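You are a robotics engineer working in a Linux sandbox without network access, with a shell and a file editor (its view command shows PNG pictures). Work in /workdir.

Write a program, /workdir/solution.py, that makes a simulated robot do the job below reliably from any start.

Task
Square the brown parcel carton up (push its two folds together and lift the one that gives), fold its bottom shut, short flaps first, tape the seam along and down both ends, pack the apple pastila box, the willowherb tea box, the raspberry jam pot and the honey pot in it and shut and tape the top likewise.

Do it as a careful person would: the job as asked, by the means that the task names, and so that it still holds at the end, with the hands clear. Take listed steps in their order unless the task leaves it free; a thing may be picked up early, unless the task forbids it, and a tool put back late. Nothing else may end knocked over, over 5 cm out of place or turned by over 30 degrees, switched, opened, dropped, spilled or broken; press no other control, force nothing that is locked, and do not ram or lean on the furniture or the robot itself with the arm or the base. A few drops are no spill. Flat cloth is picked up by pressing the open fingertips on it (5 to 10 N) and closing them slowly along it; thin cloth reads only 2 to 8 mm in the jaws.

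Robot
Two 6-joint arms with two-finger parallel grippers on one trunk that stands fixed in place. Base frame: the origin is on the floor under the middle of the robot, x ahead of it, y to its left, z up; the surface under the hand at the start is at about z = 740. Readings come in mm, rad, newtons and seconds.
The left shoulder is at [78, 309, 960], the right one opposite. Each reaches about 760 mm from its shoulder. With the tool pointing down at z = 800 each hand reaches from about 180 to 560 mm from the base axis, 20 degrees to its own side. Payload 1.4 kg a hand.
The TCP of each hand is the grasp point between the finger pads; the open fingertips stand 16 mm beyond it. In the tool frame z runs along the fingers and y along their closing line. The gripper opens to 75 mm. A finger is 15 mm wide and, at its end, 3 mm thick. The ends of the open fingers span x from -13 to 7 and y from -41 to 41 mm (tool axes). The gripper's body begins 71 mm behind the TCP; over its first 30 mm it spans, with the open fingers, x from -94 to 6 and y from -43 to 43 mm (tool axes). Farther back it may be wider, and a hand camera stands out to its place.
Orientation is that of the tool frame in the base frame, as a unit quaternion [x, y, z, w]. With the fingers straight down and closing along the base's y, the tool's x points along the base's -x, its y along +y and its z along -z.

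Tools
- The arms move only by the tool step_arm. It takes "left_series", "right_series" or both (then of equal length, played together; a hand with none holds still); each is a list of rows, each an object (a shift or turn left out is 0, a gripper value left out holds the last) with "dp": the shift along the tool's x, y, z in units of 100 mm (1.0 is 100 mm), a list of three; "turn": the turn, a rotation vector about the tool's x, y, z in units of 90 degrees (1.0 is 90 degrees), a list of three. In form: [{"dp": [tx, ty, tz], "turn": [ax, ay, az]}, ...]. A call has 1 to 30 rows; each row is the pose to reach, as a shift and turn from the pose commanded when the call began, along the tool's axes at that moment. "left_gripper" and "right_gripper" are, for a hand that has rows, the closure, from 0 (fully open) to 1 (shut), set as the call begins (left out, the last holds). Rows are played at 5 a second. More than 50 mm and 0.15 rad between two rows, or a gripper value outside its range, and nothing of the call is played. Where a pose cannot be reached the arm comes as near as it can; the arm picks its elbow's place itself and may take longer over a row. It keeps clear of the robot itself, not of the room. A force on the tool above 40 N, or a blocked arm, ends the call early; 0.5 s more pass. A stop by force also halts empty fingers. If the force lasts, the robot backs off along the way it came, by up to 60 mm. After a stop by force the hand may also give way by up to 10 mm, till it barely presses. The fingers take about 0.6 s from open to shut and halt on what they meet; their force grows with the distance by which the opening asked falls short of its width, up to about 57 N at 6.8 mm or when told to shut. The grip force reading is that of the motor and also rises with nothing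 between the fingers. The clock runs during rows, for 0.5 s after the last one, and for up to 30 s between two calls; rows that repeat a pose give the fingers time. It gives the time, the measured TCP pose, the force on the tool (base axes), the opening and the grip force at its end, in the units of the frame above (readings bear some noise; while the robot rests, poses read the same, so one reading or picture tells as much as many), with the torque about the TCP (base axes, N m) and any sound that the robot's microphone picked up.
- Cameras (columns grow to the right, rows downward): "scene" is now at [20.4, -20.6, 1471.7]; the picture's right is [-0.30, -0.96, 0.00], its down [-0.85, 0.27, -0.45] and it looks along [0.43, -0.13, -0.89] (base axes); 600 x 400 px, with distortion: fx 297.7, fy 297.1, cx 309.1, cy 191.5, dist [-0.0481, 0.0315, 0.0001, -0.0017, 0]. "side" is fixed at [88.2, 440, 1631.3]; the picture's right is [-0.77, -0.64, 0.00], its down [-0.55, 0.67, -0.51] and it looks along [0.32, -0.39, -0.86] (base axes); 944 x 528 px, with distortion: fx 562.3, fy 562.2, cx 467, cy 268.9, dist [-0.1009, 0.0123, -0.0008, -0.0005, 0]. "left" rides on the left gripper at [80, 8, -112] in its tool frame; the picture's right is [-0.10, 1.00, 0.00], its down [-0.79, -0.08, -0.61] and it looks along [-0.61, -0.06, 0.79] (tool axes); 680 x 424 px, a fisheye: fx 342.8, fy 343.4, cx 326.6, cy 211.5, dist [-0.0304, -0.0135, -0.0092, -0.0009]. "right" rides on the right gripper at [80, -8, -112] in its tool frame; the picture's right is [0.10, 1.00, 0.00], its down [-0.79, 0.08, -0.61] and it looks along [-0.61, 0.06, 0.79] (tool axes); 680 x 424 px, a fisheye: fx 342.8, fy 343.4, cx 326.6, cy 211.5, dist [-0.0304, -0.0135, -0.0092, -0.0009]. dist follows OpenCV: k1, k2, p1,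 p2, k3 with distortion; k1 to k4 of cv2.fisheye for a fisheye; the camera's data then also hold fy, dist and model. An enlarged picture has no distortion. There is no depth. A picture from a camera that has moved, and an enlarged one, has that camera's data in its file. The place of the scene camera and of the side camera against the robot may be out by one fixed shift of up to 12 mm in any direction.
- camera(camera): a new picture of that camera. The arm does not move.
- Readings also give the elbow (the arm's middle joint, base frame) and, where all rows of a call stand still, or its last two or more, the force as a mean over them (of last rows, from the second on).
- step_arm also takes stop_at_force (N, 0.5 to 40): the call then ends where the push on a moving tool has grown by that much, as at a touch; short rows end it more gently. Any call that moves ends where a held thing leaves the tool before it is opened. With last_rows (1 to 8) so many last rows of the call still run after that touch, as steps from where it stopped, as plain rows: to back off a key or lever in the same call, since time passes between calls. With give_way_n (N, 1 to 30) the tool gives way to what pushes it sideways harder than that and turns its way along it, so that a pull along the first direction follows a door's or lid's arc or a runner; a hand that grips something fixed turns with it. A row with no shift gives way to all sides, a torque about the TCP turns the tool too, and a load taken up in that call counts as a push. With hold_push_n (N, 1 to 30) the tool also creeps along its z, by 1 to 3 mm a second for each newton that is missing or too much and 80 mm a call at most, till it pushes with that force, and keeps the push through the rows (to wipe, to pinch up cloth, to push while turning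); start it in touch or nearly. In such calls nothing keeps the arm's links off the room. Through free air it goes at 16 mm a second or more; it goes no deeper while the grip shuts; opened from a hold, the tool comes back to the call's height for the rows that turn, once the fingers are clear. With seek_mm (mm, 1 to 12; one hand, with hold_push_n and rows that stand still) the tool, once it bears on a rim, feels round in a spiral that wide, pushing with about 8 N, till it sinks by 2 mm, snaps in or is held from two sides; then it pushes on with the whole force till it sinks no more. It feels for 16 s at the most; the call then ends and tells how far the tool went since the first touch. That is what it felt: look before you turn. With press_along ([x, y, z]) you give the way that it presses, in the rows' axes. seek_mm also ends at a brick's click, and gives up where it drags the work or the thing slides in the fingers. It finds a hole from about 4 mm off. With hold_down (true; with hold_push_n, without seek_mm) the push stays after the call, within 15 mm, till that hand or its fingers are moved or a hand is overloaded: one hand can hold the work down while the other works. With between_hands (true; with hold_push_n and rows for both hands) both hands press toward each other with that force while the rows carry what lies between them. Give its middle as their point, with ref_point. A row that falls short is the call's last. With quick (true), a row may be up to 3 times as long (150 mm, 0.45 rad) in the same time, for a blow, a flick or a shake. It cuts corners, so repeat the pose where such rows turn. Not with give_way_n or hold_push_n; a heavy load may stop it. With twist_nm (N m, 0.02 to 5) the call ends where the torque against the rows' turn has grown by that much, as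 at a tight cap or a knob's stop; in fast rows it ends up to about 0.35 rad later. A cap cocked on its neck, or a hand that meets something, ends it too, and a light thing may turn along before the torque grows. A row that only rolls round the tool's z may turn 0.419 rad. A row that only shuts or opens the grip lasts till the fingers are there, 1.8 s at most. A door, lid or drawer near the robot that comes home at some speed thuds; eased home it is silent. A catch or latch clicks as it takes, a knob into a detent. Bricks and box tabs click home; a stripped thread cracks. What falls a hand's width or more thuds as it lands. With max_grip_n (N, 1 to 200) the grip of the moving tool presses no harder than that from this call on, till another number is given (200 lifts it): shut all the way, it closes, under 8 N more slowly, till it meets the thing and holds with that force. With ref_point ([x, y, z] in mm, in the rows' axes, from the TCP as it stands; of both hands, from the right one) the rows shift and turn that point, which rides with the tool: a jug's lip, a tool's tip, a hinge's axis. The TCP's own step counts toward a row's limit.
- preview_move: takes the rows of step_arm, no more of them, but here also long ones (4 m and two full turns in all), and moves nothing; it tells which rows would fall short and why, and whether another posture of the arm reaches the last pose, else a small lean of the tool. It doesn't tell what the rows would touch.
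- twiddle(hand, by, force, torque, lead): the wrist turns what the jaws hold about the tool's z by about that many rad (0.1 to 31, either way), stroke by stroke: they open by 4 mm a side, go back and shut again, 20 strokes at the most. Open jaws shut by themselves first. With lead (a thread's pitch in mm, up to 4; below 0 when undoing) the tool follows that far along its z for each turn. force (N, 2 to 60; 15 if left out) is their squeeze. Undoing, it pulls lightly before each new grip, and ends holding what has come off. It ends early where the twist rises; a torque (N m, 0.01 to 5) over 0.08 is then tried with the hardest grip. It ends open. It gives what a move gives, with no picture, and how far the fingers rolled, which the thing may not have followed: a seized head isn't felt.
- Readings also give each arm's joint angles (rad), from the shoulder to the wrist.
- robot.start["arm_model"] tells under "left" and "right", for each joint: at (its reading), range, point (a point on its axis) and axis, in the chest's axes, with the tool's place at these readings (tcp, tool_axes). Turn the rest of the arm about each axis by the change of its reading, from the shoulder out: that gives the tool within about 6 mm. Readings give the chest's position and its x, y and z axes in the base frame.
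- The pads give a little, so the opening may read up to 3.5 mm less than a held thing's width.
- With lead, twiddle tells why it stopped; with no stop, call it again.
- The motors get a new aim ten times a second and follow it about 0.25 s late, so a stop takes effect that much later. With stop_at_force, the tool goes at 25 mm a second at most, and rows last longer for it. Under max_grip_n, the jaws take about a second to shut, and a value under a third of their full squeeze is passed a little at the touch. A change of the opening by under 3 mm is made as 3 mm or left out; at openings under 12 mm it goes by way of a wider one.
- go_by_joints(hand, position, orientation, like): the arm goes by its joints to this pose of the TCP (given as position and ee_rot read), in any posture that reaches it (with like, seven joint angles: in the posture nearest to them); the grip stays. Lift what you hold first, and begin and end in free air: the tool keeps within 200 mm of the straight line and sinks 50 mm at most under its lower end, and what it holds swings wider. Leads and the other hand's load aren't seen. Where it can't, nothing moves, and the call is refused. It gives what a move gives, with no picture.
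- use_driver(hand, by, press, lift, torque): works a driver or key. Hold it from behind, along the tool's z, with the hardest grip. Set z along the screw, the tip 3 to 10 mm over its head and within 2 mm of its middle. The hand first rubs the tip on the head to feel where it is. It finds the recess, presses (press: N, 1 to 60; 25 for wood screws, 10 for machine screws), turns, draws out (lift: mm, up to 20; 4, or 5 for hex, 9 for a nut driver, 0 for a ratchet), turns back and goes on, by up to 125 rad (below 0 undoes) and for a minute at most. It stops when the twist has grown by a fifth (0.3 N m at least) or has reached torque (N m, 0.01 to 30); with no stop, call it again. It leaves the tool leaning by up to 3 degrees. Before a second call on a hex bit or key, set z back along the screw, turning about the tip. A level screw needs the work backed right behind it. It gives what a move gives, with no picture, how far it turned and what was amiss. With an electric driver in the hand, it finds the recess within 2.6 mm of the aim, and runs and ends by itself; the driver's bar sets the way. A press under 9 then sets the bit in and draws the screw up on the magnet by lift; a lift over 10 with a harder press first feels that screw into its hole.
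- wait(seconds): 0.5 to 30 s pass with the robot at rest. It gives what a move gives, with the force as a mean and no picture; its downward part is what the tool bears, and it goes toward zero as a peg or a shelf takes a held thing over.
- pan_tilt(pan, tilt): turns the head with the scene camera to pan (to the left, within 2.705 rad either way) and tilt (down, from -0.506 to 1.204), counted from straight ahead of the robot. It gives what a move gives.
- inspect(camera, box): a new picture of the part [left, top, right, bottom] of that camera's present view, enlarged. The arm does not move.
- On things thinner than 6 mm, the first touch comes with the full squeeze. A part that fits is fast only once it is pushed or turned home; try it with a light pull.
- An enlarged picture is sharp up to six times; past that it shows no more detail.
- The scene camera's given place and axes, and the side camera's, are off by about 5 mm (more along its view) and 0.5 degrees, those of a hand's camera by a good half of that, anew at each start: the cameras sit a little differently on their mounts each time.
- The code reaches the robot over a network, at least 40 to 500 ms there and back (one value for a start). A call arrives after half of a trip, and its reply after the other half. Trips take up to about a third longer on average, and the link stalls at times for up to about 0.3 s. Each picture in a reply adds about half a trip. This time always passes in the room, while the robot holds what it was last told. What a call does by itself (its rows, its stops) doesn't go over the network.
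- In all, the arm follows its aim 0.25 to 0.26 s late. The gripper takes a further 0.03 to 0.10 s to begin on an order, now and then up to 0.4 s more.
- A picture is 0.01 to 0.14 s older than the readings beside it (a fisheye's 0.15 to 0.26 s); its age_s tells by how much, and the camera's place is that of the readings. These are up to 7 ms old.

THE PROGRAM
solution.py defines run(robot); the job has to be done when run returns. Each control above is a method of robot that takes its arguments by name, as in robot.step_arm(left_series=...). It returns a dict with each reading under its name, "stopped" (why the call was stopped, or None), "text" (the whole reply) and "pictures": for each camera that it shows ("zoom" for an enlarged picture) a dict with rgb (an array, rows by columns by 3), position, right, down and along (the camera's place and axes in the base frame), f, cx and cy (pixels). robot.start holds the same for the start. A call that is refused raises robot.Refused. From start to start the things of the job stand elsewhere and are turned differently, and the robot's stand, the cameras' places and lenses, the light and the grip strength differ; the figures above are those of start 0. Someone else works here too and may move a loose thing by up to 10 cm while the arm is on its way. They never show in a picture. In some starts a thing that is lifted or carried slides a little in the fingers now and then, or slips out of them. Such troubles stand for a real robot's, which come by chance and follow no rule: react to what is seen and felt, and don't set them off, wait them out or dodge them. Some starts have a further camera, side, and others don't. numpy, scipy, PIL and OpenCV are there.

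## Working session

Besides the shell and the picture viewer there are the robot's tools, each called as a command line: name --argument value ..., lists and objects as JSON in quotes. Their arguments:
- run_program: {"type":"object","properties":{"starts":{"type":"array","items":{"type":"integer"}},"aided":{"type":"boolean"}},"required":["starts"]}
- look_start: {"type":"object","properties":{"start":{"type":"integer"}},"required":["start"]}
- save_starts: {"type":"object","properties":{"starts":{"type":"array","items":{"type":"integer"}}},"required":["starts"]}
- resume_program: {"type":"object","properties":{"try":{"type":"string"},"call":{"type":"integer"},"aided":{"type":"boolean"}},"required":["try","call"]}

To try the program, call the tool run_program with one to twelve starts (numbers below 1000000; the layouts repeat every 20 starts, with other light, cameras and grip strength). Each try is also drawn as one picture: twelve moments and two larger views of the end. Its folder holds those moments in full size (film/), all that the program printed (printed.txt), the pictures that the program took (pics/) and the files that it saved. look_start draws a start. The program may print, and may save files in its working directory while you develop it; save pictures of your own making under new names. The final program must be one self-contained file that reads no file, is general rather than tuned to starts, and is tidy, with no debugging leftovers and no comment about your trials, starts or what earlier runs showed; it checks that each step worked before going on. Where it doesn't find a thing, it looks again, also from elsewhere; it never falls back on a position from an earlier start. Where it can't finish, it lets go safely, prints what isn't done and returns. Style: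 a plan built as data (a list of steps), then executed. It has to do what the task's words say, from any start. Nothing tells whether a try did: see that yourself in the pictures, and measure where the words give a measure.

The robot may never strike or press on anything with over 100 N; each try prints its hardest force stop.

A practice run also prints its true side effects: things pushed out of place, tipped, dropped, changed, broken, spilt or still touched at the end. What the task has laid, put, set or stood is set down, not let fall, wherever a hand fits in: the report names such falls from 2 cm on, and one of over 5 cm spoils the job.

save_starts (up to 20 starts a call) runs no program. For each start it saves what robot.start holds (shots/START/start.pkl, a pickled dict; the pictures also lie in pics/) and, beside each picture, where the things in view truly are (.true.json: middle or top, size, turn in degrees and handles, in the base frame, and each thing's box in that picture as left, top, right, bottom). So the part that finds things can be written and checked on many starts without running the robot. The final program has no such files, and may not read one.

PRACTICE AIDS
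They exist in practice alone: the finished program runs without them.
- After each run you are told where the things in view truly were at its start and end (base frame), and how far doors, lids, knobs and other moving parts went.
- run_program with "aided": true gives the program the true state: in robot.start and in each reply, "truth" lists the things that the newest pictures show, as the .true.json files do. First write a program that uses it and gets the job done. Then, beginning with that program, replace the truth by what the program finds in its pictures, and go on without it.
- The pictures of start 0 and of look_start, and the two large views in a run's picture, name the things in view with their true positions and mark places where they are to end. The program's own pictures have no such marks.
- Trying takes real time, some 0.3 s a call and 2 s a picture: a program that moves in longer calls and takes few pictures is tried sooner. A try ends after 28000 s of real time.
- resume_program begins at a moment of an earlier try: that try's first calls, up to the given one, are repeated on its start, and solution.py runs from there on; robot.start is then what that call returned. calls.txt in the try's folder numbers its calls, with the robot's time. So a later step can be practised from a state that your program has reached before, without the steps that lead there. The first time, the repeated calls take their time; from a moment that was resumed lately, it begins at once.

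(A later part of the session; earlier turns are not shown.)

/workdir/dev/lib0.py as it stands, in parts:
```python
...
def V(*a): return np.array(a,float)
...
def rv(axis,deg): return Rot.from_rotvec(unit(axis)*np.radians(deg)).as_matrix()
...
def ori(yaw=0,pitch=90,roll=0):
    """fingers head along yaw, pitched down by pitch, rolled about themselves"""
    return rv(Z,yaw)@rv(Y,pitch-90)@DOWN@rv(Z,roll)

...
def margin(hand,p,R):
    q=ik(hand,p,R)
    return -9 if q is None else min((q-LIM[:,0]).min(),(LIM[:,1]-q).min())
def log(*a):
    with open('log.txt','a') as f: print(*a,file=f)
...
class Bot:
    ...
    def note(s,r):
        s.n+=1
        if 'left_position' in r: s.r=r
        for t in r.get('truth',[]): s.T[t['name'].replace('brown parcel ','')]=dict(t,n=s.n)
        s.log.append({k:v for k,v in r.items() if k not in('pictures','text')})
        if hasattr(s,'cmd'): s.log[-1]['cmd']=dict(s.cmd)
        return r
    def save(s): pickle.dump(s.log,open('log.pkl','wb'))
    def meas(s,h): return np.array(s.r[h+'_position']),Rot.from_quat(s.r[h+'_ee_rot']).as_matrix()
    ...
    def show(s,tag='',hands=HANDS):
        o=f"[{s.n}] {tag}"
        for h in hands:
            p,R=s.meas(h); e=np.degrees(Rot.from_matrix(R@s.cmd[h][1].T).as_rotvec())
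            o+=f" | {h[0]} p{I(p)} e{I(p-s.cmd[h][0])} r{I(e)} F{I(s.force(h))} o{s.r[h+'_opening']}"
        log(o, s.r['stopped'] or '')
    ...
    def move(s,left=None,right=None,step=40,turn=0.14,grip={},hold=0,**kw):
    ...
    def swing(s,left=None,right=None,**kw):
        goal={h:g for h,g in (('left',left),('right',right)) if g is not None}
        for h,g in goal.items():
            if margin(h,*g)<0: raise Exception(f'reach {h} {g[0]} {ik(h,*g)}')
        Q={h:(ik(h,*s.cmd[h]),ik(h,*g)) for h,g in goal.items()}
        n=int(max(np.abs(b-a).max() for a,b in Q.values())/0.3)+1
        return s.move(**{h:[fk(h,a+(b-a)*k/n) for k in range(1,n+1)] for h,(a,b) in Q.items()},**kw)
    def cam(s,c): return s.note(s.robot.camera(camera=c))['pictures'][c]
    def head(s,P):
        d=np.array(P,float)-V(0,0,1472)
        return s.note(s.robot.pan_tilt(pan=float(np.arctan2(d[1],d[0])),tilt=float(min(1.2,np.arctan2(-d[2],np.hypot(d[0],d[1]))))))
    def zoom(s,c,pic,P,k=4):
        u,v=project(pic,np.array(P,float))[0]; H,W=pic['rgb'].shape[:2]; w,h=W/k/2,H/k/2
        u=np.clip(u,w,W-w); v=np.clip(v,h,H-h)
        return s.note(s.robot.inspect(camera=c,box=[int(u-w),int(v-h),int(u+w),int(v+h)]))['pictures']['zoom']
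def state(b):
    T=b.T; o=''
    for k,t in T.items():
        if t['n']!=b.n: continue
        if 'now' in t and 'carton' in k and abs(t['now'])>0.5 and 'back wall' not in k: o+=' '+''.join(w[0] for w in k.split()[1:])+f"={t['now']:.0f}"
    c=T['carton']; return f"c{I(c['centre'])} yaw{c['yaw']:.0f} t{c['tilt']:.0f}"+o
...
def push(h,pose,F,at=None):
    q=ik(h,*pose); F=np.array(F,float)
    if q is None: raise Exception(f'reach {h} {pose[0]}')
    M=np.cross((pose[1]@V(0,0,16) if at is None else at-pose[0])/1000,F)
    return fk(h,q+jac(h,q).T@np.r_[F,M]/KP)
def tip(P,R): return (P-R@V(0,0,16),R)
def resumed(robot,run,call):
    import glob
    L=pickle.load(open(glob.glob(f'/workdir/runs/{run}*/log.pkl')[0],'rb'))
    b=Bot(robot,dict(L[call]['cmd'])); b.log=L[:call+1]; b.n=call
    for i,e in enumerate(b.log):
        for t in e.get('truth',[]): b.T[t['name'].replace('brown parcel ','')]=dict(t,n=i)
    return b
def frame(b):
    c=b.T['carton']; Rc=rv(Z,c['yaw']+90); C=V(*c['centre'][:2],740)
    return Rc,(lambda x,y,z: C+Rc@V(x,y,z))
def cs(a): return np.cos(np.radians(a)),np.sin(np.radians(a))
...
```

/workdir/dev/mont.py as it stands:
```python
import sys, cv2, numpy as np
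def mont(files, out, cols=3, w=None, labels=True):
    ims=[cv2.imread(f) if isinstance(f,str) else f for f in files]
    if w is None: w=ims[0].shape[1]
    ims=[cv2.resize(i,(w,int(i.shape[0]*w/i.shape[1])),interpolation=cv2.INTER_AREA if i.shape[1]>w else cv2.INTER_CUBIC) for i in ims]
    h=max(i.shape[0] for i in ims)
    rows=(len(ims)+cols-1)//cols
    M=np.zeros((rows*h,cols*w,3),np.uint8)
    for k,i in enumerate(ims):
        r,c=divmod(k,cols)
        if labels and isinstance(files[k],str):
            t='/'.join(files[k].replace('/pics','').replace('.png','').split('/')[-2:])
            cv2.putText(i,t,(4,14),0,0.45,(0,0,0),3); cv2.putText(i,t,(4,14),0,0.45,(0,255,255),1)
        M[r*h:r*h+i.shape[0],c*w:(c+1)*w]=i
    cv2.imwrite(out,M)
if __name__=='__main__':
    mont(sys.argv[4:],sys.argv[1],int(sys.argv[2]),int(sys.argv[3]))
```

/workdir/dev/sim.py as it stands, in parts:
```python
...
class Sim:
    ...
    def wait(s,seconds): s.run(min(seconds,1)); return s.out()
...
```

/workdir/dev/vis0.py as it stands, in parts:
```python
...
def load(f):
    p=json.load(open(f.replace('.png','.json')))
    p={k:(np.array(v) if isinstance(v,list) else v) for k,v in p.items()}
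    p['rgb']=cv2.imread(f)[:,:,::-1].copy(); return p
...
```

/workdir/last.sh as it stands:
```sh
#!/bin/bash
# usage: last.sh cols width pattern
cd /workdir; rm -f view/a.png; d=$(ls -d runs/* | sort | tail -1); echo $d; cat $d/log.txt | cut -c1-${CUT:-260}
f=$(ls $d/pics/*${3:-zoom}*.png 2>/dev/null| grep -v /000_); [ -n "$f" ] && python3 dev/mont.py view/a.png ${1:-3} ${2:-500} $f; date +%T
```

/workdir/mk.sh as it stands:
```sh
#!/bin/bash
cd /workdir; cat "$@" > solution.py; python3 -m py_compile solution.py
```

resume_program --try "018_start1" --call 29 --aided true

```text
start 1: the program ran to its end; ended at 69 s after 7 calls; force stops 0; side effects: parcel back is still touched; parcel left is still touched; picture: runs/019_start1/film.png
truly, at the start (base frame, mm): brown parcel carton middle [449.0, -173.0, 742.0], turned -90.0 degrees; apple pastila box middle [503.0, 98.0, 765.0], turned -104.0 degrees; brown parcel carton inside top [404.0, -173.0, 813.0], turned -90.0 degrees; willowherb tea box middle [584.0, 79.0, 783.0], turned -104.0 degrees; raspberry jam pot middle [428.0, 162.0, 785.0], turned -104.0 degrees; honey pot middle [407.0, 76.0, 785.0], turned -104.0 degrees; brown parcel carton left bottom flap middle [366.0, -143.0, 748.0], turned to 0.0 degrees (shut 90.0, open 0.0); brown parcel carton front bottom flap middle [362.0, -173.0, 742.0], turned to 0.0 degrees (shut 90.0, open 0.0); brown parcel carton left wall middle [449.0, -143.0, 748.0], turned to 2.0 degrees (shut 90.0, open 0.0); brown parcel carton back bottom flap middle [362.0, -313.0, 751.0], turned to 0.0 degrees (shut 90.0, open 0.0); brown parcel carton back wall middle [448.0, -313.0, 751.0], turned to 178.0 degrees (shut 90.0, open 0.0); brown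 parcel carton left top flap middle [531.0, -143.0, 748.0], turned to 0.0 degrees (shut 90.0, open 0.0); brown parcel carton front top flap middle [535.0, -174.0, 742.0], turned to 0.0 degrees (shut 90.0, open 0.0); brown parcel carton back top flap middle [535.0, -313.0, 751.0], turned to 0.0 degrees (shut 90.0, open 0.0); parcel goods board middle [495.0, 100.0, 744.0], turned -104.0 degrees
truly, at the end (base frame, mm): brown parcel carton middle [443.0, -173.0, 758.0], turned -93.0 degrees; apple pastila box middle [503.0, 98.0, 765.0], turned -104.0 degrees; brown parcel carton inside top [401.0, -160.0, 830.0], turned -93.0 degrees; willowherb tea box middle [584.0, 79.0, 783.0], turned -104.0 degrees; raspberry jam pot middle [428.0, 162.0, 785.0], turned -104.0 degrees; honey pot middle [407.0, 76.0, 785.0], turned -104.0 degrees; brown parcel carton left wall middle [450.0, -72.0, 816.0], turned to 81.9 degrees (shut 90.0, open 0.0); brown parcel carton right wall middle [438.0, -273.0, 844.0], turned to 81.9 degrees (shut 90.0, open 0.0); brown parcel carton left bottom flap middle [368.0, -67.0, 817.0], turned to 0.0 degrees (shut 90.0, open 0.0); brown parcel carton left top flap middle [533.0, -77.0, 814.0], turned to 0.0 degrees (shut 90.0, open 0.0); brown parcel carton back wall middle [446.0, -172.0, 901.0], turned to 98.1 degrees (shut 90.0, open 0.0); brown parcel carton right bottom flap middle [356.0, -268.0, 845.0], turned to -0.1 degrees (shut 90.0, open 0.0); brown parcel carton right top flap middle [521.0, -278.0, 842.0], turned to -0.1 degrees (shut 90.0, open 0.0); brown parcel carton back bottom flap middle [360.0, -167.0, 903.0], turned to 0.1 degrees (shut 90.0, open 0.0); brown parcel carton front bottom flap middle [357.0, -167.0, 759.0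], turned to 0.1 degrees (shut 90.0, open 0.0); brown parcel carton front top flap middle [529.0, -178.0, 756.0], turned to 0.1 degrees (shut 90.0, open 0.0)
truly, parts that move: brown parcel carton left bottom flap turns from 90 (shut) to 0 (open) degrees: 0 at the start, 0 to 0 on the way, 0 at the end; brown parcel carton front bottom flap turns from 90 (shut) to 0 (open) degrees: 0 at the start, 0 to 0.1 on the way, 0.1 at the end; brown parcel carton left wall turns from 90 (shut) to 0 (open) degrees: 2 at the start, 2 to 97.3 on the way, 81.9 at the end; brown parcel carton back bottom flap turns from 90 (shut) to 0 (open) degrees: 0 at the start, 0 to 0.1 on the way, 0.1 at the end; brown parcel carton back wall turns from 90 (shut) to 0 (open) degrees: 178 at the start, 82.7 to 178 on the way, 98.1 at the end; brown parcel carton left top flap turns from 90 (shut) to 0 (open) degrees: 0 at the start, 0 to 0 on the way, 0 at the end; brown parcel carton front top flap turns from 90 (shut) to 0 (open) degrees: 0 at the start, 0 to 0.1 on the way, 0.1 at the end; brown parcel carton back top flap turns from 90 (shut) to 0 (open) degrees: 0 at the start, 0 to 0.1 on the way, 0.1 at the end
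```

```bash
cd /workdir && ./last.sh 2 500; tail -3 runs/018_start1/calls.txt | cut -c1-150
```

```text
runs/019_start1
50.5 c(443,-173,758) yaw-93 t8 lw=82 rw=82 81.9
51.7 c(443,-173,758) yaw-93 t8 lw=82 rw=82 81.9
52.9 c(443,-173,758) yaw-93 t8 lw=82 rw=82 81.9
54.6 c(443,-173,758) yaw-93 t8 lw=82 rw=82 81.9
58.3 c(443,-173,758) yaw-93 t8 lw=82 rw=82 81.9
69.0 c(443,-173,758) yaw-93 t8 lw=82 rw=82 81.9
08:58:55
36 57.9 s step_arm
37 68.6 s wait
38 68.8 s inspect
```

```bash
cd /workdir && cat > dev/e11.py <<'EOF'
def run(robot):
    b=resumed(robot,'018',29); p=b.cam('scene')
    Rc,W=frame(b); RL=Rc@rv(X,-30)@ori(0,80); RR=Rc@rv(X,22)@ori(0,80)
    lw=lambda: b.T['carton left wall']['now']
    b.move(left=tip(W(-10,125,20),RL),step=10); log(b.r['clock'],state(b),lw())
    b.move(right=tip(W(-10,-100,195),RR),step=10); log(b.r['clock'],state(b),lw())
    for t in (0.5,1,3,10):
        b.note(robot.wait(seconds=t)); log(b.r['clock'],state(b),lw())
    b.save()
EOF
./mk.sh dev/lib0.py dev/e11.py
```

```text
(no output)
```

resume_program --try "018_start1" --call 29 --aided true

```text
start 1: the program ran to its end; ended at 70 s after 7 calls; force stops 0; side effects: none; picture: runs/020_start1/film.png
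truly, at the start (base frame, mm): brown parcel carton middle [449.0, -173.0, 742.0], turned -90.0 degrees; apple pastila box middle [503.0, 98.0, 765.0], turned -104.0 degrees; brown parcel carton inside top [404.0, -173.0, 813.0], turned -90.0 degrees; willowherb tea box middle [584.0, 79.0, 783.0], turned -104.0 degrees; raspberry jam pot middle [428.0, 162.0, 785.0], turned -104.0 degrees; honey pot middle [407.0, 76.0, 785.0], turned -104.0 degrees; brown parcel carton left bottom flap middle [366.0, -143.0, 748.0], turned to 0.0 degrees (shut 90.0, open 0.0); brown parcel carton front bottom flap middle [362.0, -173.0, 742.0], turned to 0.0 degrees (shut 90.0, open 0.0); brown parcel carton left wall middle [449.0, -143.0, 748.0], turned to 2.0 degrees (shut 90.0, open 0.0); brown parcel carton back bottom flap middle [362.0, -313.0, 751.0], turned to 0.0 degrees (shut 90.0, open 0.0); brown parcel carton back wall middle [448.0, -313.0, 751.0], turned to 178.0 degrees (shut 90.0, open 0.0); brown parcel carton left top flap middle [531.0, -143.0, 748.0], turned to 0.0 degrees (shut 90.0, open 0.0); brown parcel carton front top flap middle [535.0, -174.0, 742.0], turned to 0.0 degrees (shut 90.0, open 0.0); brown parcel carton back top flap middle [535.0, -313.0, 751.0], turned to 0.0 degrees (shut 90.0, open 0.0); parcel goods board middle [495.0, 100.0, 744.0], turned -104.0 degrees
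truly, at the end (base frame, mm): brown parcel carton middle [442.0, -154.0, 742.0], turned -95.0 degrees; apple pastila box middle [503.0, 98.0, 765.0], turned -104.0 degrees; brown parcel carton inside top [397.0, -150.0, 813.0], turned -95.0 degrees; willowherb tea box middle [584.0, 79.0, 783.0], turned -104.0 degrees; raspberry jam pot middle [428.0, 162.0, 785.0], turned -104.0 degrees; honey pot middle [407.0, 76.0, 785.0], turned -104.0 degrees; brown parcel carton left wall middle [446.0, -101.0, 796.0], turned to 46.2 degrees (shut 90.0, open 0.0); brown parcel carton left bottom flap middle [364.0, -94.0, 796.0], turned to 0.0 degrees (shut 90.0, open 0.0); brown parcel carton back wall middle [433.0, -250.0, 847.0], turned to 133.8 degrees (shut 90.0, open 0.0); brown parcel carton left top flap middle [528.0, -108.0, 796.0], turned to 0.0 degrees (shut 90.0, open 0.0); brown parcel carton back bottom flap middle [347.0, -243.0, 847.0], turned to 0.1 degrees (shut 90.0, open 0.0); brown parcel carton back top flap middle [519.0, -258.0, 847.0], turned to 0.1 degrees (shut 90.0, open 0.0); brown parcel carton front bottom flap middle [356.0, -147.0, 742.0], turned to 0.0 degrees (shut 90.0, open 0.0); brown parcel carton right wall middle [429.0, -303.0, 793.0], turned to 46.2 degrees (shut 90.0, open 0.0); parcel goods board middle [495.0, 100.0, 744.0], turned -104.0 degrees; brown parcel carton right bottom flap middle [347.0, -296.0, 793.0], turned to -0.1 degrees (shut 90.0, open 0.0)
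truly, parts that move: brown parcel carton left bottom flap turns from 90 (shut) to 0 (open) degrees: 0 at the start, 0 to 0 on the way, 0 at the end; brown parcel carton front bottom flap turns from 90 (shut) to 0 (open) degrees: 0 at the start, 0 to 0.1 on the way, 0 at the end; brown parcel carton left wall turns from 90 (shut) to 0 (open) degrees: 2 at the start, 2 to 96.5 on the way, 46.2 at the end; brown parcel carton back bottom flap turns from 90 (shut) to 0 (open) degrees: 0 at the start, 0 to 0.1 on the way, 0.1 at the end; brown parcel carton back wall turns from 90 (shut) to 0 (open) degrees: 178 at the start, 83.5 to 178 on the way, 133.8 at the end; brown parcel carton left top flap turns from 90 (shut) to 0 (open) degrees: 0 at the start, 0 to 0 on the way, 0 at the end; brown parcel carton front top flap turns from 90 (shut) to 0 (open) degrees: 0 at the start, 0 to 0 on the way, 0 at the end; brown parcel carton back top flap turns from 90 (shut) to 0 (open) degrees: 0 at the start, 0 to 0.1 on the way, 0.1 at the end
```

```bash
cd /workdir && ./last.sh 2 500
```

```text
runs/020_start1
50.5 c(447,-173,742) yaw-91 t0 lw=96 rw=96 95.6
52.4 c(442,-154,742) yaw-95 t0 lw=46 rw=46 46.2
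53.6 c(442,-154,742) yaw-95 t0 lw=46 rw=46 46.2
55.3 c(442,-154,742) yaw-95 t0 lw=46 rw=46 46.2
59.0 c(442,-154,742) yaw-95 t0 lw=46 rw=46 46.2
69.7 c(442,-154,742) yaw-95 t0 lw=46 rw=46 46.2
08:59:52
```

```bash
cd /workdir
ls runs/00[2-6]*/pics | head -60; python3 -c "
import json
for s in (1,):
  for c in ('side','right'):
    try: d=json.load(open(f'shots/{s}/pics/000_{c}.true.json'))
    except: continue
    print([t for t in d['things'] if 'tape' in t['name']])"
```

```text
runs/002_start0/pics:
000_left.json
000_left.png
000_right.json
000_right.png
000_scene.json
000_scene.png
000_side.json
000_side.png

runs/003_start0/pics:
000_left.json
000_left.png
000_right.json
000_right.png
000_scene.json
000_scene.png
000_side.json
000_side.png
003_scene.json
003_scene.png
004_zoom.json
004_zoom.png
005_zoom.json
005_zoom.png
006_zoom.json
006_zoom.png
007_zoom.json
007_zoom.png
008_zoom.json
008_zoom.png
011_scene.json
011_scene.png
012_zoom.json
012_zoom.png

runs/004_start0/pics:
000_left.json
000_left.png
000_right.json
000_right.png
000_scene.json
000_scene.png
000_side.json
000_side.png
005_right.json
005_right.png
006_zoom.json
006_zoom.png
009_right.json
009_right.png
010_zoom.json
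010_zoom.png
014_scene.json
014_scene.png
015_zoom.json
015_zoom.png
017_zoom.json
017_zoom.png
020_zoom.json
[]
[]
```

```bash
cd /workdir && python3 dev/mont.py view/a.png 2 600 runs/004_start0/pics/006_zoom.png runs/004_start0/pics/010_zoom.png runs/004_start0/pics/015_zoom.png runs/003_start0/pics/012_zoom.png; python3 -c "
import pickle
L=pickle.load(open('runs/016_start1/log.pkl','rb'))
for e in L[2:3]:
  print([t for t in e['truth'] if 'tape' in t['name']])"
```

```text
[]
```

View /workdir/view/a.png

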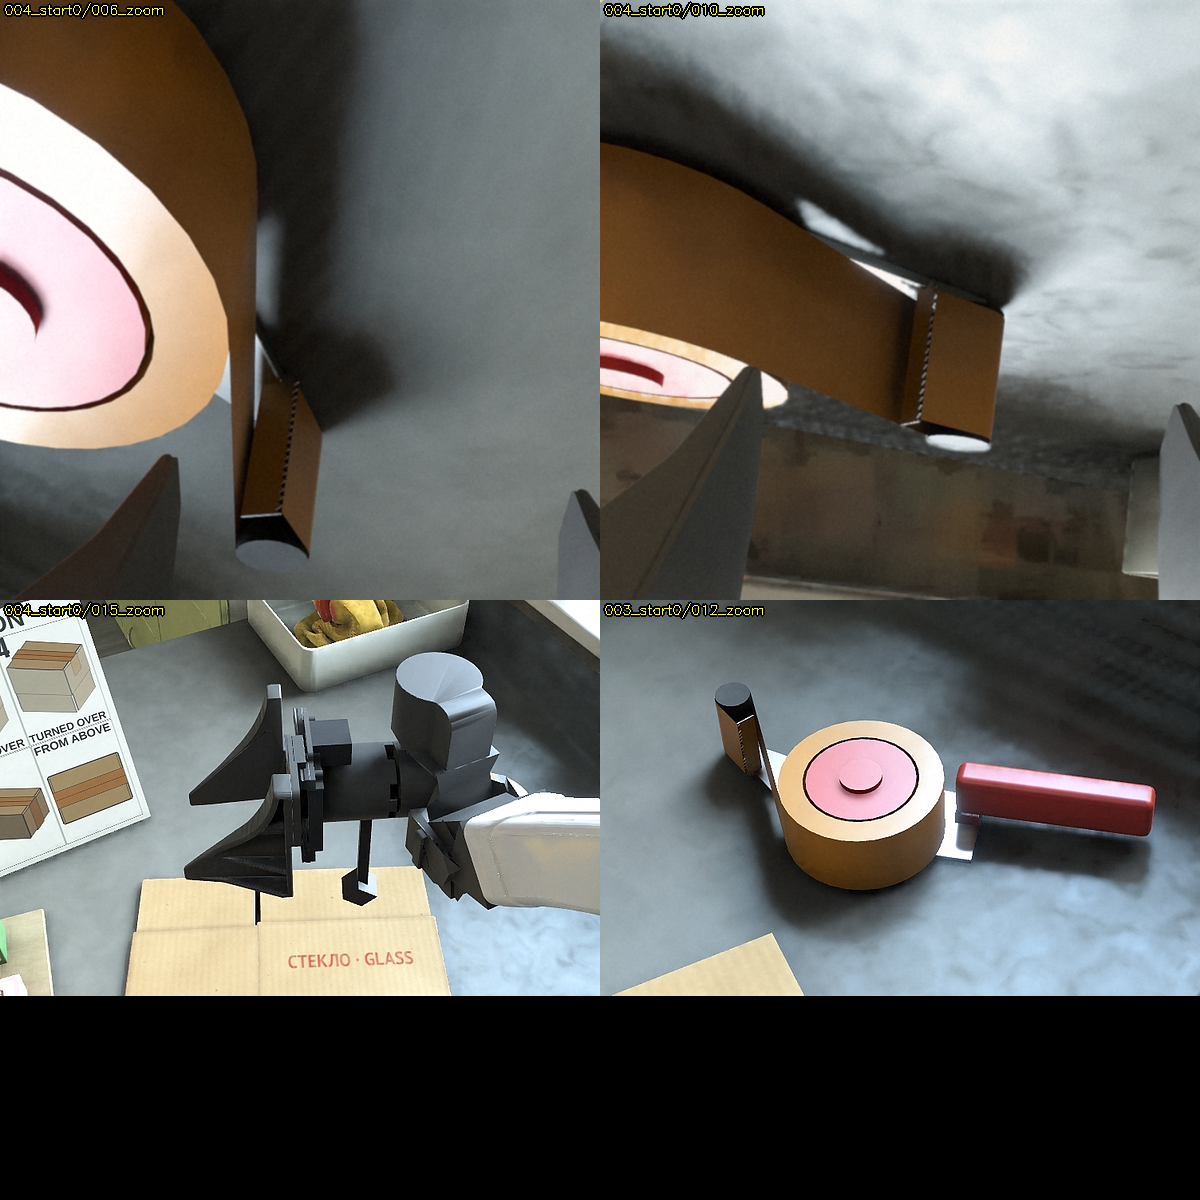

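```bash
cd /workdir && python3 -c "
import pickle
L=pickle.load(open('runs/016_start1/log.pkl','rb'))
for e in L[-1:]:
  print([t for t in e['truth'] if 'tape' in t['name']])"; sed -n 50,60p dev/sim.py | cut -c1-900
cat > dev/e12.py <<'EOF'
ROLLER=V(141.5,-50.5,0)
def gunR(s,phi):
    """gun's axes for travel along s, handle leaning phi toward s"""
    x=-Z*np.cos(np.radians(phi))-s*np.sin(np.radians(phi)); z=np.cross(Z,s)
    return np.c_[x,np.cross(z,x),z]
def gunstate(b):
    return ' '.join(str({k:v for k,v in t.items() if k not in('box','n')}) for n,t in b.T.items() if 'tape' in n)
def run(robot):
    b=Bot(robot); b.head([450,-400,780])
    b.swing(right=(V(300,-650,950),ori(-20,90)))
    p=b.cam('scene'); g=b.T['red tape gun']; log(gunstate(b))
    G=V(*g['centre']); RG=rv(Z,g['yaw']); Rc,W=frame(b)
    RT=ori(g['yaw'],90); h=V(-80,-17.3,-5)
    b.move(right=[(G+RG@h+Z*90,RT)],left=None,grip=dict(right=0.2))
    b.move(right=[(G+RG@h-Z*5,RT)],step=15); b.show('down',['right'])
    b.move(grip=dict(right=1),hold=3); b.show('shut',['right']); log(gunstate(b))
    P,R=b.meas('right'); g=b.T['red tape gun']; G=V(*g['centre']); RG=rv(Z,g['yaw'])
    h=RG.T@(P-G); Rrel=RG.T@R; log('h',h)
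    pickle.dump((h,Rrel),open('grasp.pkl','wb'))
    def pose(Pr,Rg): return Pr+Rg@(h-ROLLER),Rg@Rrel
    b.move(right=(P+Z*100,R),step=15); b.show('up',['right']); log(gunstate(b),b.r['right_ft_torque'])
    RL=ori(-50,50)
    b.swing(right=pose(V(480,-450,850),gunR(Y,10)),left=tip(W(-20,70,100),RL),grip=dict(left=1)); b.show('turned'); 
    b.move(right=pose(W(0,-200,70),gunR(Y,10)),left=tip(W(-20,70,-10),RL),step=20); b.show('over');
    b.move(left=push('left',tip(W(-20,70,0),RL),[0,0,-14]))
    p=b.cam('scene'); log(gunstate(b),b.r['right_ft_torque'])
    P,R=b.meas('right'); log('model',P-R@Rrel.T@h)
    b.cam('right')
    b.save()
EOF
./mk.sh dev/lib0.py dev/e12.py && rm -f log.txt && NOSNAP=1 python3 dev/sim.py 1 2>&1 | cut -c1-200 | tail -20
```

```text
[{'name': 'red tape gun', 'centre': [466.0, -557.0, 769.0], 'size': [307.0, 125.0, 58.0], 'yaw': 10.0, 'tilt': 0, 'foot_top_z': [740.0, 798.0], 'handles': [[376.0, -590.0, 769.0]]}]
        t=T[n]; s=np.array(t['size'])/2; k=n.split()[-2] if 'board' not in n else 'board'
        o+=f'<body name="{n}" pos="{f(t["centre"])}" euler="0 0 {t["yaw"]}"><freejoint name="{k}"/><geom name="{k}" mass="{m}" friction=".5" rgba=".3 .7 .4 1" '+(f'type="cylinder" size="{f(s[1:])}"' if 'pot' in n else f'type="box" size="{f(s)}"')+'/></body>'
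    t=T['red tape gun']; m=PAR['gun']
    o+=f'''<body name="red tape gun" pos="{f(t["centre"])}" euler="0 0 {t["yaw"]}"><freejoint name="gun"/>
<geom name="handle" type="box" pos="{f((-90,-17.3,0))}" size="{f((64,11,15))}" mass="{m*.25}" rgba=".8 .1 .1 1" friction=".4"/>
<geom name="roll" type="cylinder" pos="{f((35.5,7.5,0))}" size=".055 .024" mass="{m*.5}" rgba=".7 .4 .1 1" friction=".4"/>
<geom name="gplate" type="box" pos="{f((40,-12,-28))}" euler="0 0 -20" size=".1 .025 .001" mass="{m*.15}" friction=".4"/>
<geom name="roller" type="cylinder" pos="{f((141.5,-50.5,0))}" size=".012 .026" mass="{m*.1}" rgba=".1 .1 .1 1" friction=".2" priority="1"/>
<geom name="blade" type="capsule" fromto="{f((131,-26,-25,131,-26,25))}" size=".001" mass=".001" friction=".4"/></body>'''
    c=T['brown parcel carton']
    act=''.join(f'<position joint="{n}{i}" kp="{KP[i]}" kv="{7 if i<3 else 1.2}"/>' for n in 'LR' for i in range(6))+''.join(f'<position joint="{n}fp" kp="33000" kv="300" forcerange="-114 114"/>' for n in 'LR')
    if margin(h,*g)<0: raise Exception(f'reach {h} {g[0]} {ik(h,*g)}')
                       ^^^^^^^^^^^^^^^^^^^^^^^^^^^^^^^^^^^^^^^^^^^^^^^
Exception: reach right [ 486.2 -444.5 1072.8] [-0.5  0.2  2.5 -1.1  1.   3. ]

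{'name': 'red tape gun', 'centre': [466.0, -557.0, 768.9], 'yaw': 9.999994231985333, 'tilt': 0.04161157722736635, 'R': array([[ 1. , -0.2, -0. ],
       [ 0.2,  1. , -0. ],
       [ 0. ,  0. ,  1. ]])}
[5] down | r p(391,-589,763) e(1,-1,4) r(0,0,0) F(3,-2,1) o60.0 
   >> ['hits R_fp0:handle=21 R_fp1:handle=8 R_fm0:handle=19 R_fm1:handle=10']
[6] shut | r p(391,-588,763) e(1,0,4) r(0,0,0) F(3,-2,1) o20.7 
{'name': 'red tape gun', 'centre': [466.0, -557.5, 768.8], 'yaw': 10.068762700871186, 'tilt': 0.058591846144612686, 'R': array([[ 1. , -0.2,  0. ],
       [ 0.2,  1. ,  0. ],
       [-0. , -0. ,  1. ]])}
h [-78.8 -17.2  -6.2]
   >> ['hits R_fp0:handle=20 R_fp1:handle=9 R_fm0:handle=19 R_fm1:handle=10']
[7] up | r p(384,-585,849) e(-7,3,-14) r(1,2,0) F(-3,2,-5) o20.7 
{'name': 'red tape gun', 'centre': [459.3, -554.7, 852.4], 'yaw': 9.999386357918846, 'tilt': 2.3739113196760684, 'R': array([[ 1. , -0.2,  0. ],
       [ 0.2,  1. , -0. ],
       [-0. ,  0. ,  1. ]])} [-0.6282641845360343, -0.40400603591821793, 0.133251061422418]
```

```bash
cd /workdir && cat > /tmp/k.py <<'EOF'
import sys; sys.path.insert(0,'dev')
from lib0 import *
ROLLER=V(141.5,-50.5,0)
def gunR(s,phi):
    x=-Z*np.cos(np.radians(phi))-s*np.sin(np.radians(phi)); z=np.cross(Z,s)
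    return np.c_[x,np.cross(z,x),z]
for th in (40,55,70):
  Rrel=ori(0,th); h=V(-52 if th<60 else -62,-17.3,-5)
  pose=lambda Pr,Rg:(Pr+Rg@(h-ROLLER),Rg@Rrel)
  for H in (108,178):
    print('theta',th,'H',H)
    for psi in (135,160,180,200,225):
      s=V(*cs(psi),0); row=[]
      for x in (380,450,520):
        for y in (-150,-250,-350):
          C=V(x,y,740+H)
          path=[(-116,-45,-15),(-116,12,-15),(-60,12,0),(60,12,30),(116,12,50),(116,-80,55),(116,-80,25)]
          row.append(min(margin('right',*pose(C+s*a+Z*z,gunR(s,f))) for a,z,f in path))
      print(psi,' '.join(f'{max(v,-1):5.2f}'+(' |' if i%3==2 else '') for i,v in enumerate(row)))
EOF
python3 /tmp/k.py
```

```text
theta 40 H 108
135 -1.00 -0.91 -1.00 | -1.00 -1.00 -1.00 | -1.00 -1.00 -1.00 |
160 -1.00 -1.00 -1.00 | -1.00 -1.00 -1.00 | -1.00 -1.00 -1.00 |
180 -1.00 -1.00 -1.00 | -1.00 -1.00 -1.00 | -1.00 -1.00 -1.00 |
200 -1.00 -1.00 -1.00 | -1.00 -1.00 -1.00 | -1.00 -1.00 -1.00 |
225 -1.00 -1.00 -1.00 | -1.00 -1.00 -1.00 | -1.00 -1.00 -1.00 |
theta 40 H 178
135 -1.00 -1.00 -1.00 | -1.00 -1.00 -1.00 | -1.00 -1.00 -1.00 |
160 -1.00 -1.00 -1.00 | -1.00 -1.00 -1.00 | -1.00 -1.00 -1.00 |
180 -1.00 -1.00 -1.00 | -1.00 -1.00 -1.00 | -1.00 -1.00 -1.00 |
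200 -1.00 -1.00 -1.00 | -1.00 -1.00 -1.00 | -1.00 -1.00 -1.00 |
225 -1.00 -1.00 -1.00 | -1.00 -1.00 -1.00 | -1.00 -1.00 -1.00 |
theta 55 H 108
135 -0.96 -0.99 -1.00 | -0.78 -0.56 -1.00 | -0.67 -1.00 -1.00 |
160 -0.55 -1.00 -1.00 | -1.00 -1.00 -1.00 | -1.00 -1.00 -1.00 |
180 -1.00 -1.00 -1.00 | -1.00 -1.00 -1.00 | -1.00 -1.00 -1.00 |
200 -1.00 -1.00 -1.00 | -1.00 -1.00 -1.00 | -1.00 -1.00 -1.00 |
225 -1.00 -1.00 -1.00 | -1.00 -1.00 -1.00 | -1.00 -1.00 -1.00 |
theta 55 H 178
135 -0.96 -0.99 -1.00 | -0.78 -1.00 -1.00 | -1.00 -1.00 -1.00 |
160 -1.00 -1.00 -1.00 | -1.00 -1.00 -1.00 | -1.00 -1.00 -1.00 |
180 -1.00 -1.00 -1.00 | -1.00 -1.00 -1.00 | -1.00 -1.00 -1.00 |
200 -1.00 -1.00 -1.00 | -1.00 -1.00 -1.00 | -1.00 -1.00 -1.00 |
225 -1.00 -1.00 -1.00 | -1.00 -1.00 -1.00 | -1.00 -1.00 -1.00 |
theta 70 H 108
135 -0.79 -0.63 -1.00 | -0.73 -0.54 -1.00 | -0.78 -0.51 -1.00 |
160 -1.00 -1.00 -1.00 | -1.00 -1.00 -1.00 | -1.00 -1.00 -1.00 |
180 -1.00 -1.00 -1.00 | -1.00 -1.00 -1.00 | -1.00 -1.00 -1.00 |
200 -1.00 -1.00 -1.00 | -1.00 -1.00 -1.00 | -1.00 -1.00 -1.00 |
225 -1.00 -1.00 -1.00 | -1.00 -1.00 -1.00 | -1.00 -1.00 -1.00 |
theta 70 H 178
135 -0.79 -0.63 -1.00 | -0.73 -0.54 -1.00 | -0.78 -1.00 -1.00 |
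160 -0.43 -1.00 -1.00 | -1.00 -1.00 -1.00 | -1.00 -1.00 -1.00 |
180 -1.00 -1.00 -1.00 | -1.00 -1.00 -1.00 | -1.00 -1.00 -1.00 |
200 -1.00 -1.00 -1.00 | -1.00 -1.00 -1.00 | -1.00 -1.00 -1.00 |
225 -1.00 -1.00 -1.00 | -1.00 -1.00 -1.00 | -1.00 -1.00 -1.00 |
```

```bash
cd /workdir && cat > /tmp/k.py <<'EOF'
import sys; sys.path.insert(0,'dev')
from lib0 import *
ROLLER=V(141.5,-50.5,0)
def gunR(s,phi):
    x=-Z*np.cos(np.radians(phi))-s*np.sin(np.radians(phi)); z=np.cross(Z,s)
    return np.c_[x,np.cross(z,x),z]
for th,roll in ((36,0),(50,0),(65,0),(90,180),(70,180),(50,180)):
  Rrel=ori(0,th,roll); h=V(-52 if th<60 or roll else -62,-17.3,-5)
  pose=lambda Pr,Rg:(Pr+Rg@(h-ROLLER),Rg@Rrel)
  print('theta',th,roll,'pickup',[(y,round(margin('right',V(470,-560,769)+rv(Z,y)@h,rv(Z,y)@Rrel),2)) for y in (-25,0,15,30,45,60)])
  for H in (108,178):
    for psi in (45,70,90,110,135,160,180,200,225):
      s=V(*cs(psi),0); row=[]
      for x in (350,420,490,560):
        for y in (-150,-250,-350):
          C=V(x,y,740+H)
          path=[(-116,-40,20),(-116,12,20),(-60,12,30),(60,12,40),(116,12,50),(116,-75,55),(116,-75,30)]
          row.append(min(margin('right',*pose(C+s*a+Z*z,gunR(s,f))) for a,z,f in path))
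      if max(row)>0: print(' H',H,'psi',psi,' '.join((f'{v:5.2f}' if v>0 else '    -')+(' |' if i%3==2 else '') for i,v in enumerate(row)))
EOF
python3 /tmp/k.py | sed 's/np.float64//g'
```

```text
theta 36 0 pickup [(-25, (0.69)), (0, (0.89)), (15, (0.71)), (30, (0.61)), (45, (0.3)), (60, -9)]
 H 108 psi 200     -     -     - |  0.04     -     - |     -     -     - |     -     -     - |
theta 50 0 pickup [(-25, (0.91)), (0, (1.07)), (15, (0.94)), (30, (0.77)), (45, (0.44)), (60, -9)]
 H 108 psi 160     -     -     - |     -     -     - |     -     -  0.03 |     -     -     - |
 H 178 psi 160     -     -     - |     -     -     - |     -  0.03     - |     -     -     - |
theta 65 0 pickup [(-25, (1.16)), (0, (1.2)), (15, (1.02)), (30, (0.8)), (45, (0.52)), (60, (0.23))]
 H 178 psi 180     -     -     - |  0.09     -     - |     -     -     - |     -     -     - |
theta 90 180 pickup [(-25, (-0.88)), (0, (-0.36)), (15, (-0.07)), (30, (0.21)), (45, (0.47)), (60, (0.39))]
 H 108 psi 45     -     -  0.02 |     -  0.06  0.20 |     -     -  0.27 |     -     -     - |
 H 108 psi 70  0.08  0.01  0.02 |  0.19  0.17  0.18 |     -  0.40  0.41 |     -  0.49  0.53 |
 H 108 psi 90  0.07  0.02     - |  0.25  0.19  0.01 |  0.49  0.35  0.15 |  0.55  0.49  0.30 |
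 H 108 psi 110  0.09     -     - |  0.21     -     - |  0.28  0.04     - |  0.38  0.16     - |
 H 178 psi 45     -     -  0.14 |     -  0.06  0.21 |     -     -  0.27 |     -     -     - |
 H 178 psi 70  0.08  0.18  0.29 |  0.19  0.30  0.39 |     -  0.40  0.55 |     -  0.49  0.63 |
 H 178 psi 90  0.25  0.29  0.26 |  0.39  0.41  0.33 |  0.51  0.56  0.41 |  0.62  0.68  0.52 |
 H 178 psi 110  0.33  0.26  0.03 |  0.46  0.30  0.12 |  0.51  0.35  0.26 |  0.59  0.42  0.32 |
 H 178 psi 135  0.21     -     - |  0.26     -     - |  0.28  0.05     - |  0.32  0.23  0.07 |
 H 178 psi 160     -     -     - |     -     -     - |     -     -     - |  0.11  0.02     - |
theta 70 180 pickup [(-25, (-0.86)), (0, (-0.3)), (15, (0.02)), (30, (0.31)), (45, (0.54)), (60, -9)]
 H 108 psi 70     -     -  0.18 |     -  0.17  0.24 |     -     -  0.31 |     -     -  0.38 |
 H 108 psi 90  0.16  0.18  0.25 |  0.21  0.27  0.39 |  0.29  0.37  0.51 |     -  0.47  0.61 |
 H 108 psi 110  0.23  0.25  0.17 |  0.35  0.42  0.26 |  0.48  0.58  0.44 |  0.60  0.72  0.53 |
 H 108 psi 135  0.36  0.12     - |  0.40  0.09     - |  0.50  0.16     - |  0.51  0.31  0.06 |
 H 108 psi 160     -     -     - |     -     -     - |     -     -     - |  0.08     -     - |
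 H 178 psi 70     -     -  0.18 |     -     -  0.24 |     -     -  0.31 |     -     -     - |
 H 178 psi 90     -  0.18  0.25 |     -  0.27  0.39 |     -  0.37  0.51 |     -  0.47  0.61 |
 H 178 psi 110  0.23  0.25  0.30 |  0.35  0.42  0.43 |  0.48  0.58  0.55 |  0.60  0.72  0.74 |
 H 178 psi 135  0.36  0.30  0.07 |  0.58  0.24  0.05 |  0.62  0.28  0.06 |  0.73  0.41  0.19 |
 H 178 psi 160  0.17     -     - |  0.08     -     - |  0.10  0.04     - |     -     -     - |
theta 50 180 pickup [(-25, (-0.87)), (0, (-0.31)), (15, (0.05)), (30, (0.39)), (45, (0.44)), (60, -9)]
 H 108 psi 90     -     -  0.35 |     -  0.01  0.35 |     -     -  0.39 |     -     -  0.44 |
 H 108 psi 110     -  0.35  0.34 |  0.34  0.36  0.41 |  0.38  0.43  0.53 |  0.44  0.51  0.63 |
 H 108 psi 135  0.35  0.34  0.30 |  0.43  0.45  0.12 |  0.56  0.47  0.12 |  0.70  0.57  0.26 |
 H 108 psi 160  0.38  0.06     - |  0.21  0.01     - |  0.17     -     - |     -     -     - |
 H 108 psi 180  0.05     -     - |     -     -     - |     -     -     - |     -     -     - |
 H 178 psi 90     -     -  0.08 |     -     -  0.35 |     -     -  0.39 |     -     -     - |
 H 178 psi 110     -  0.09  0.34 |     -  0.36  0.41 |     -  0.43  0.53 |     -  0.51  0.63 |
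 H 178 psi 135  0.35  0.34  0.04 |  0.43  0.45  0.35 |  0.56  0.62  0.33 |     -     -     - |
 H 178 psi 160  0.38     -     - |  0.41  0.29     - |  0.36     -     - |     -     -     - |
 H 178 psi 180  0.05     -     - |  0.12     -     - |     -     -     - |     -     -     - |
```

```bash
cd /workdir && cat >> dev/lib0.py <<'EOF'
ROLLER=V(141.5,-50.5,0)
def gunR(s,phi):
    """gun's axes for travel along s, handle leaning phi toward s"""
    x=-Z*np.cos(np.radians(phi))-s*np.sin(np.radians(phi)); z=np.cross(Z,s)
    return np.c_[x,np.cross(z,x),z]
def gunstate(b):
    return ' '.join(n+str([v for k,v in t.items() if k not in('box','n','name','R') and not(k=='size' and 'gun' in n)]) for n,t in b.T.items() if 'tape' in n and t['n']==b.n)
def gunframe(b):
    g=b.T['red tape gun']; return V(*g['centre']),rv(Z,g['yaw'])
EOF
cat > dev/e12.py <<'EOF'
def run(robot):
    b=Bot(robot); b.head([450,-400,780])
    b.swing(right=(V(300,-650,950),ori(-20,90)))
    p=b.cam('scene'); G,RG=gunframe(b); Rc,W=frame(b)
    RT=RG@ori(0,90); h=V(-80,-17.3,-5)
    b.move(right=[(G+RG@h+Z*90,RT)],left=None,grip=dict(right=0.2))
    b.move(right=[(G+RG@h-Z*5,RT)],step=15); b.show('down',['right'])
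    b.move(grip=dict(right=1),hold=3); b.show('shut',['right'])
    P=V(370,-620,764)
    b.move(right=[(G+RG@h+Z*25,RT),(P+Z*25,ori(42,90)),(P,ori(42,90))],step=15); b.show('turned',['right'])
    b.move(grip=dict(right=0.2),hold=2)
    b.move(right=(P+Z*120,ori(42,90))); log(gunstate(b))
    G,RG=gunframe(b); RT=RG@ori(180,90); h=V(-46,-17.3,-5)
    b.swing(right=(G+RG@h+Z*110,RT))
    b.move(right=[(G+RG@h-Z*6,RT)],step=15); b.show('down',['right'])
    b.move(grip=dict(right=1),hold=3); b.show('shut',['right']); log(gunstate(b),b.r['right_finger_force'])
    P,R=b.meas('right'); G,RG=gunframe(b)
    h=RG.T@(P-G); Rrel=RG.T@R; log('h',h)
    pickle.dump((h,Rrel),open('grasp.pkl','wb'))
    def pose(Pr,Rg): return Pr+Rg@(h-ROLLER),Rg@Rrel
    b.move(right=(P+Z*120,R),step=15); b.show('up',['right']); log(gunstate(b),b.r['right_ft_torque'])
    RL=ori(-50,50)
    b.swing(right=pose(V(480,-500,850),gunR(Y,10)),left=tip(W(-20,70,100),RL),grip=dict(left=1)); b.show('turned'); 
    b.move(right=pose(W(0,-200,70),gunR(Y,10)),left=tip(W(-20,70,-10),RL),step=20); b.show('over');
    b.move(left=push('left',tip(W(-20,70,0),RL),[0,0,-14]))
    p=b.cam('scene'); log(gunstate(b),b.r['right_ft_torque'])
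    P,R=b.meas('right'); log('model',P-R@Rrel.T@h,P+R@Rrel.T@(V(-93.5,-17.3,0)-h))
    b.zoom('scene',p,W(0,-200,100),2); b.cam('side')
    b.save()
EOF
./mk.sh dev/lib0.py dev/e12.py && rm -f log.txt && NOSNAP=1 python3 dev/sim.py 1 2>&1 | cut -c1-200 | tail -8; ls shots/1/pics
```

```text
[6] shut | r p(391,-588,763) e(1,0,4) r(0,0,0) F(3,-2,1) o20.7 
   >> ['hits R_fp0:handle=20 R_fp1:handle=10 R_fm0:handle=21 R_fm1:handle=10']
[7] turned | r p(369,-620,764) e(-1,0,0) r(0,1,0) F(2,-1,0) o20.7 
red tape gun[[415.6, -554.2, 768.9], 42.25341034798181, 0.04161157719233141]
[12] down | r p(395,-598,762) e(2,0,4) r(0,0,1) F(2,-1,1) o60.0 
   >> ['hits R_fm0:handle=20 R_fp0:handle=19 R_fp1:handle=10 R_fm1:handle=9']
[13] shut | r p(394,-598,761) e(1,0,3) r(0,0,0) F(2,-2,1) o20.7 

000_left.json
000_left.png
000_left.true.json
000_right.json
000_right.png
000_right.true.json
000_scene.json
000_scene.png
000_scene.true.json
000_side.json
000_side.png
000_side.true.json
```

```bash
cd /workdir && sed -i "s/,b.r\['right_finger_force'\])/,b.r.get('right_finger_force'))/" dev/e12.py && ./mk.sh dev/lib0.py dev/e12.py && rm -f log.txt && NOSNAP=1 python3 dev/sim.py 1 2>&1 | cut -c1-200 | tail -5
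```

```text
[16] over | l p(430,-102,762) e(8,-7,20) r(-1,-2,0) F(-2,2,6) o0 | r p(450,-372,967) e(-6,2,-33) r(3,7,0) F(5,-3,-5) o20.7 
   >> ['hits L_fp0:lw=7 L_fm0:lw=7 R_fp0:handle=19 R_fp1:handle=11 R_fm0:handle=27 R_fm1:handle=14']
red tape gun[[438.2, -394.9, 925.4], -131.16728066212067, 83.4043527471773] [0.23923576764743887, -0.012766106621909688, 0.4308468858229299]
model [ 438.  -394.9  925.6] [ 448.2 -365.5 1015.4]
```

run_program --starts '[1]' --aided true

```text
start 1: the program ran to its end; ended at 42 s after 20 calls; force stops 0; side effects: parcel left is still touched; parcel gun is still touched; picture: runs/021_start1/film.png
truly, at the start (base frame, mm): brown parcel carton middle [449.0, -173.0, 742.0], turned -90.0 degrees; apple pastila box middle [503.0, 98.0, 765.0], turned -104.0 degrees; brown parcel carton inside top [404.0, -173.0, 813.0], turned -90.0 degrees; willowherb tea box middle [584.0, 79.0, 783.0], turned -104.0 degrees; raspberry jam pot middle [428.0, 162.0, 785.0], turned -104.0 degrees; honey pot middle [407.0, 76.0, 785.0], turned -104.0 degrees; brown parcel carton left bottom flap middle [366.0, -143.0, 748.0], turned to 0.0 degrees (shut 90.0, open 0.0); brown parcel carton front bottom flap middle [362.0, -173.0, 742.0], turned to 0.0 degrees (shut 90.0, open 0.0); brown parcel carton left wall middle [449.0, -143.0, 748.0], turned to 2.0 degrees (shut 90.0, open 0.0); brown parcel carton back bottom flap middle [362.0, -313.0, 751.0], turned to 0.0 degrees (shut 90.0, open 0.0); brown parcel carton back wall middle [448.0, -313.0, 751.0], turned to 178.0 degrees (shut 90.0, open 0.0); brown parcel carton left top flap middle [531.0, -143.0, 748.0], turned to 0.0 degrees (shut 90.0, open 0.0); brown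 parcel carton front top flap middle [535.0, -174.0, 742.0], turned to 0.0 degrees (shut 90.0, open 0.0); brown parcel carton back top flap middle [535.0, -313.0, 751.0], turned to 0.0 degrees (shut 90.0, open 0.0); parcel goods board middle [495.0, 100.0, 744.0], turned -104.0 degrees
truly, at the end (base frame, mm): brown parcel carton middle [451.0, -176.0, 742.0], turned -91.0 degrees; apple pastila box middle [503.0, 98.0, 765.0], turned -104.0 degrees; brown parcel carton inside top [407.0, -176.0, 813.0], turned -91.0 degrees; willowherb tea box middle [584.0, 79.0, 783.0], turned -104.0 degrees; raspberry jam pot middle [428.0, 162.0, 785.0], turned -104.0 degrees; honey pot middle [407.0, 76.0, 785.0], turned -104.0 degrees; brown parcel carton left wall middle [451.0, -146.0, 748.0], turned to 2.0 degrees (shut 90.0, open 0.0); red tape gun middle [436.0, -389.0, 913.0], turned -150.0 degrees; brown parcel carton left bottom flap middle [369.0, -145.0, 748.0], turned to 0.0 degrees (shut 90.0, open 0.0); brown parcel carton front bottom flap middle [365.0, -175.0, 742.0], turned to 0.0 degrees (shut 90.0, open 0.0); brown parcel carton left top flap middle [534.0, -147.0, 748.0], turned to 0.0 degrees (shut 90.0, open 0.0); brown parcel carton front top flap middle [537.0, -177.0, 742.0], turned to 0.0 degrees (shut 90.0, open 0.0); brown parcel carton back wall middle [450.0, -316.0, 751.0], turned to 178.0 degrees (shut 90.0, open 0.0); parcel goods board middle [495.0, 100.0, 744.0], turned -104.0 degrees; brown parcel carton back bottom flap middle [363.0, -315.0, 751.0], turned to 0.0 degrees (shut 90.0, open 0.0); brown parcel carton back top flap middle [536.0, -317.0, 751.0], turned to 0.0 degrees (shut 90.0, open 0.0)
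truly, parts that move: brown parcel carton left bottom flap turns from 90 (shut) to 0 (open) degrees: 0 at the start, 0 to 0 on the way, 0 at the end; brown parcel carton front bottom flap turns from 90 (shut) to 0 (open) degrees: 0 at the start, 0 to 0 on the way, 0 at the end; brown parcel carton left wall turns from 90 (shut) to 0 (open) degrees: 2 at the start, 2 to 2 on the way, 2 at the end; brown parcel carton back bottom flap turns from 90 (shut) to 0 (open) degrees: 0 at the start, 0 to 0 on the way, 0 at the end; brown parcel carton back wall turns from 90 (shut) to 0 (open) degrees: 178 at the start, 178 to 178 on the way, 178 at the end; brown parcel carton left top flap turns from 90 (shut) to 0 (open) degrees: 0 at the start, 0 to 0 on the way, 0 at the end; brown parcel carton front top flap turns from 90 (shut) to 0 (open) degrees: 0 at the start, 0 to 0 on the way, 0 at the end; brown parcel carton back top flap turns from 90 (shut) to 0 (open) degrees: 0 at the start, 0 to 0 on the way, 0 at the end
```

```bash
cd /workdir && ./last.sh 2 600 'zoom'; d=$(ls -d runs/* | tail -1); python3 dev/mont.py view/a.png 2 640 $d/pics/*zoom.png $(ls $d/pics/*side.png | tail -1)
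```

```text
runs/021_start1
[5] down | r p(393,-591,766) e(2,-3,8) r(-1,-1,0) F(0,0,0) o60.0 
[6] shut | r p(393,-590,766) e(2,-2,7) r(-1,-1,0) F(-2,2,1) o21.9 
[7] turned | r p(367,-620,767) e(-3,0,3) r(0,1,0) F(1,1,4) o21.9 
red tape gun[[416.0, -551.0, 769.0], 41.0, 0, [740.0, 798.0], [[356.0, -625.0, 769.0]]]
[12] down | r p(396,-597,766) e(3,-3,8) r(-1,0,0) F(-1,0,1) o59.9 
[13] shut | r p(396,-596,765) e(3,-2,7) r(-1,0,0) F(1,-1,4) o21.9 
red tape gun[[417.0, -552.0, 769.0], 41.0, 0, [740.0, 798.0], [[358.0, -626.0, 769.0]]] 57.8
h [-45.3 -19.5  -4. ]
[14] up | r p(388,-595,861) e(-7,1,-24) r(1,3,0) F(-1,0,-6) o21.9 
red tape gun[[410.0, -553.0, 863.0], 41.0, 3, [826.0, 900.0], [[351.0, -627.0, 865.0]]] [-0.28, 0.1, -0.03]
[15] turned | l p(422,-89,855) e(0,6,3) r(1,0,0) F(-2,2,1) o0.0 | r p(479,-498,999) e(-5,0,-40) r(6,7,-1) F(1,-1,-4) o21.9 
[16] over | l p(430,-100,761) e(8,-5,18) r(-1,-2,0) F(-2,2,4) o0.0 | r p(445,-368,958) e(-8,3,-41) r(3,8,0) F(2,-1,-5) o21.9 
red tape gun[[436.0, -389.0, 913.0], -150.0, 80, [752.0, 1074.0], [[451.0, -363.0, 1003.0]]] [0.14, -0.04, -0.02]
model [ 435.5 -392.5  916.3] [ 448.1 -364.7 1006.3]
09:04:17
```

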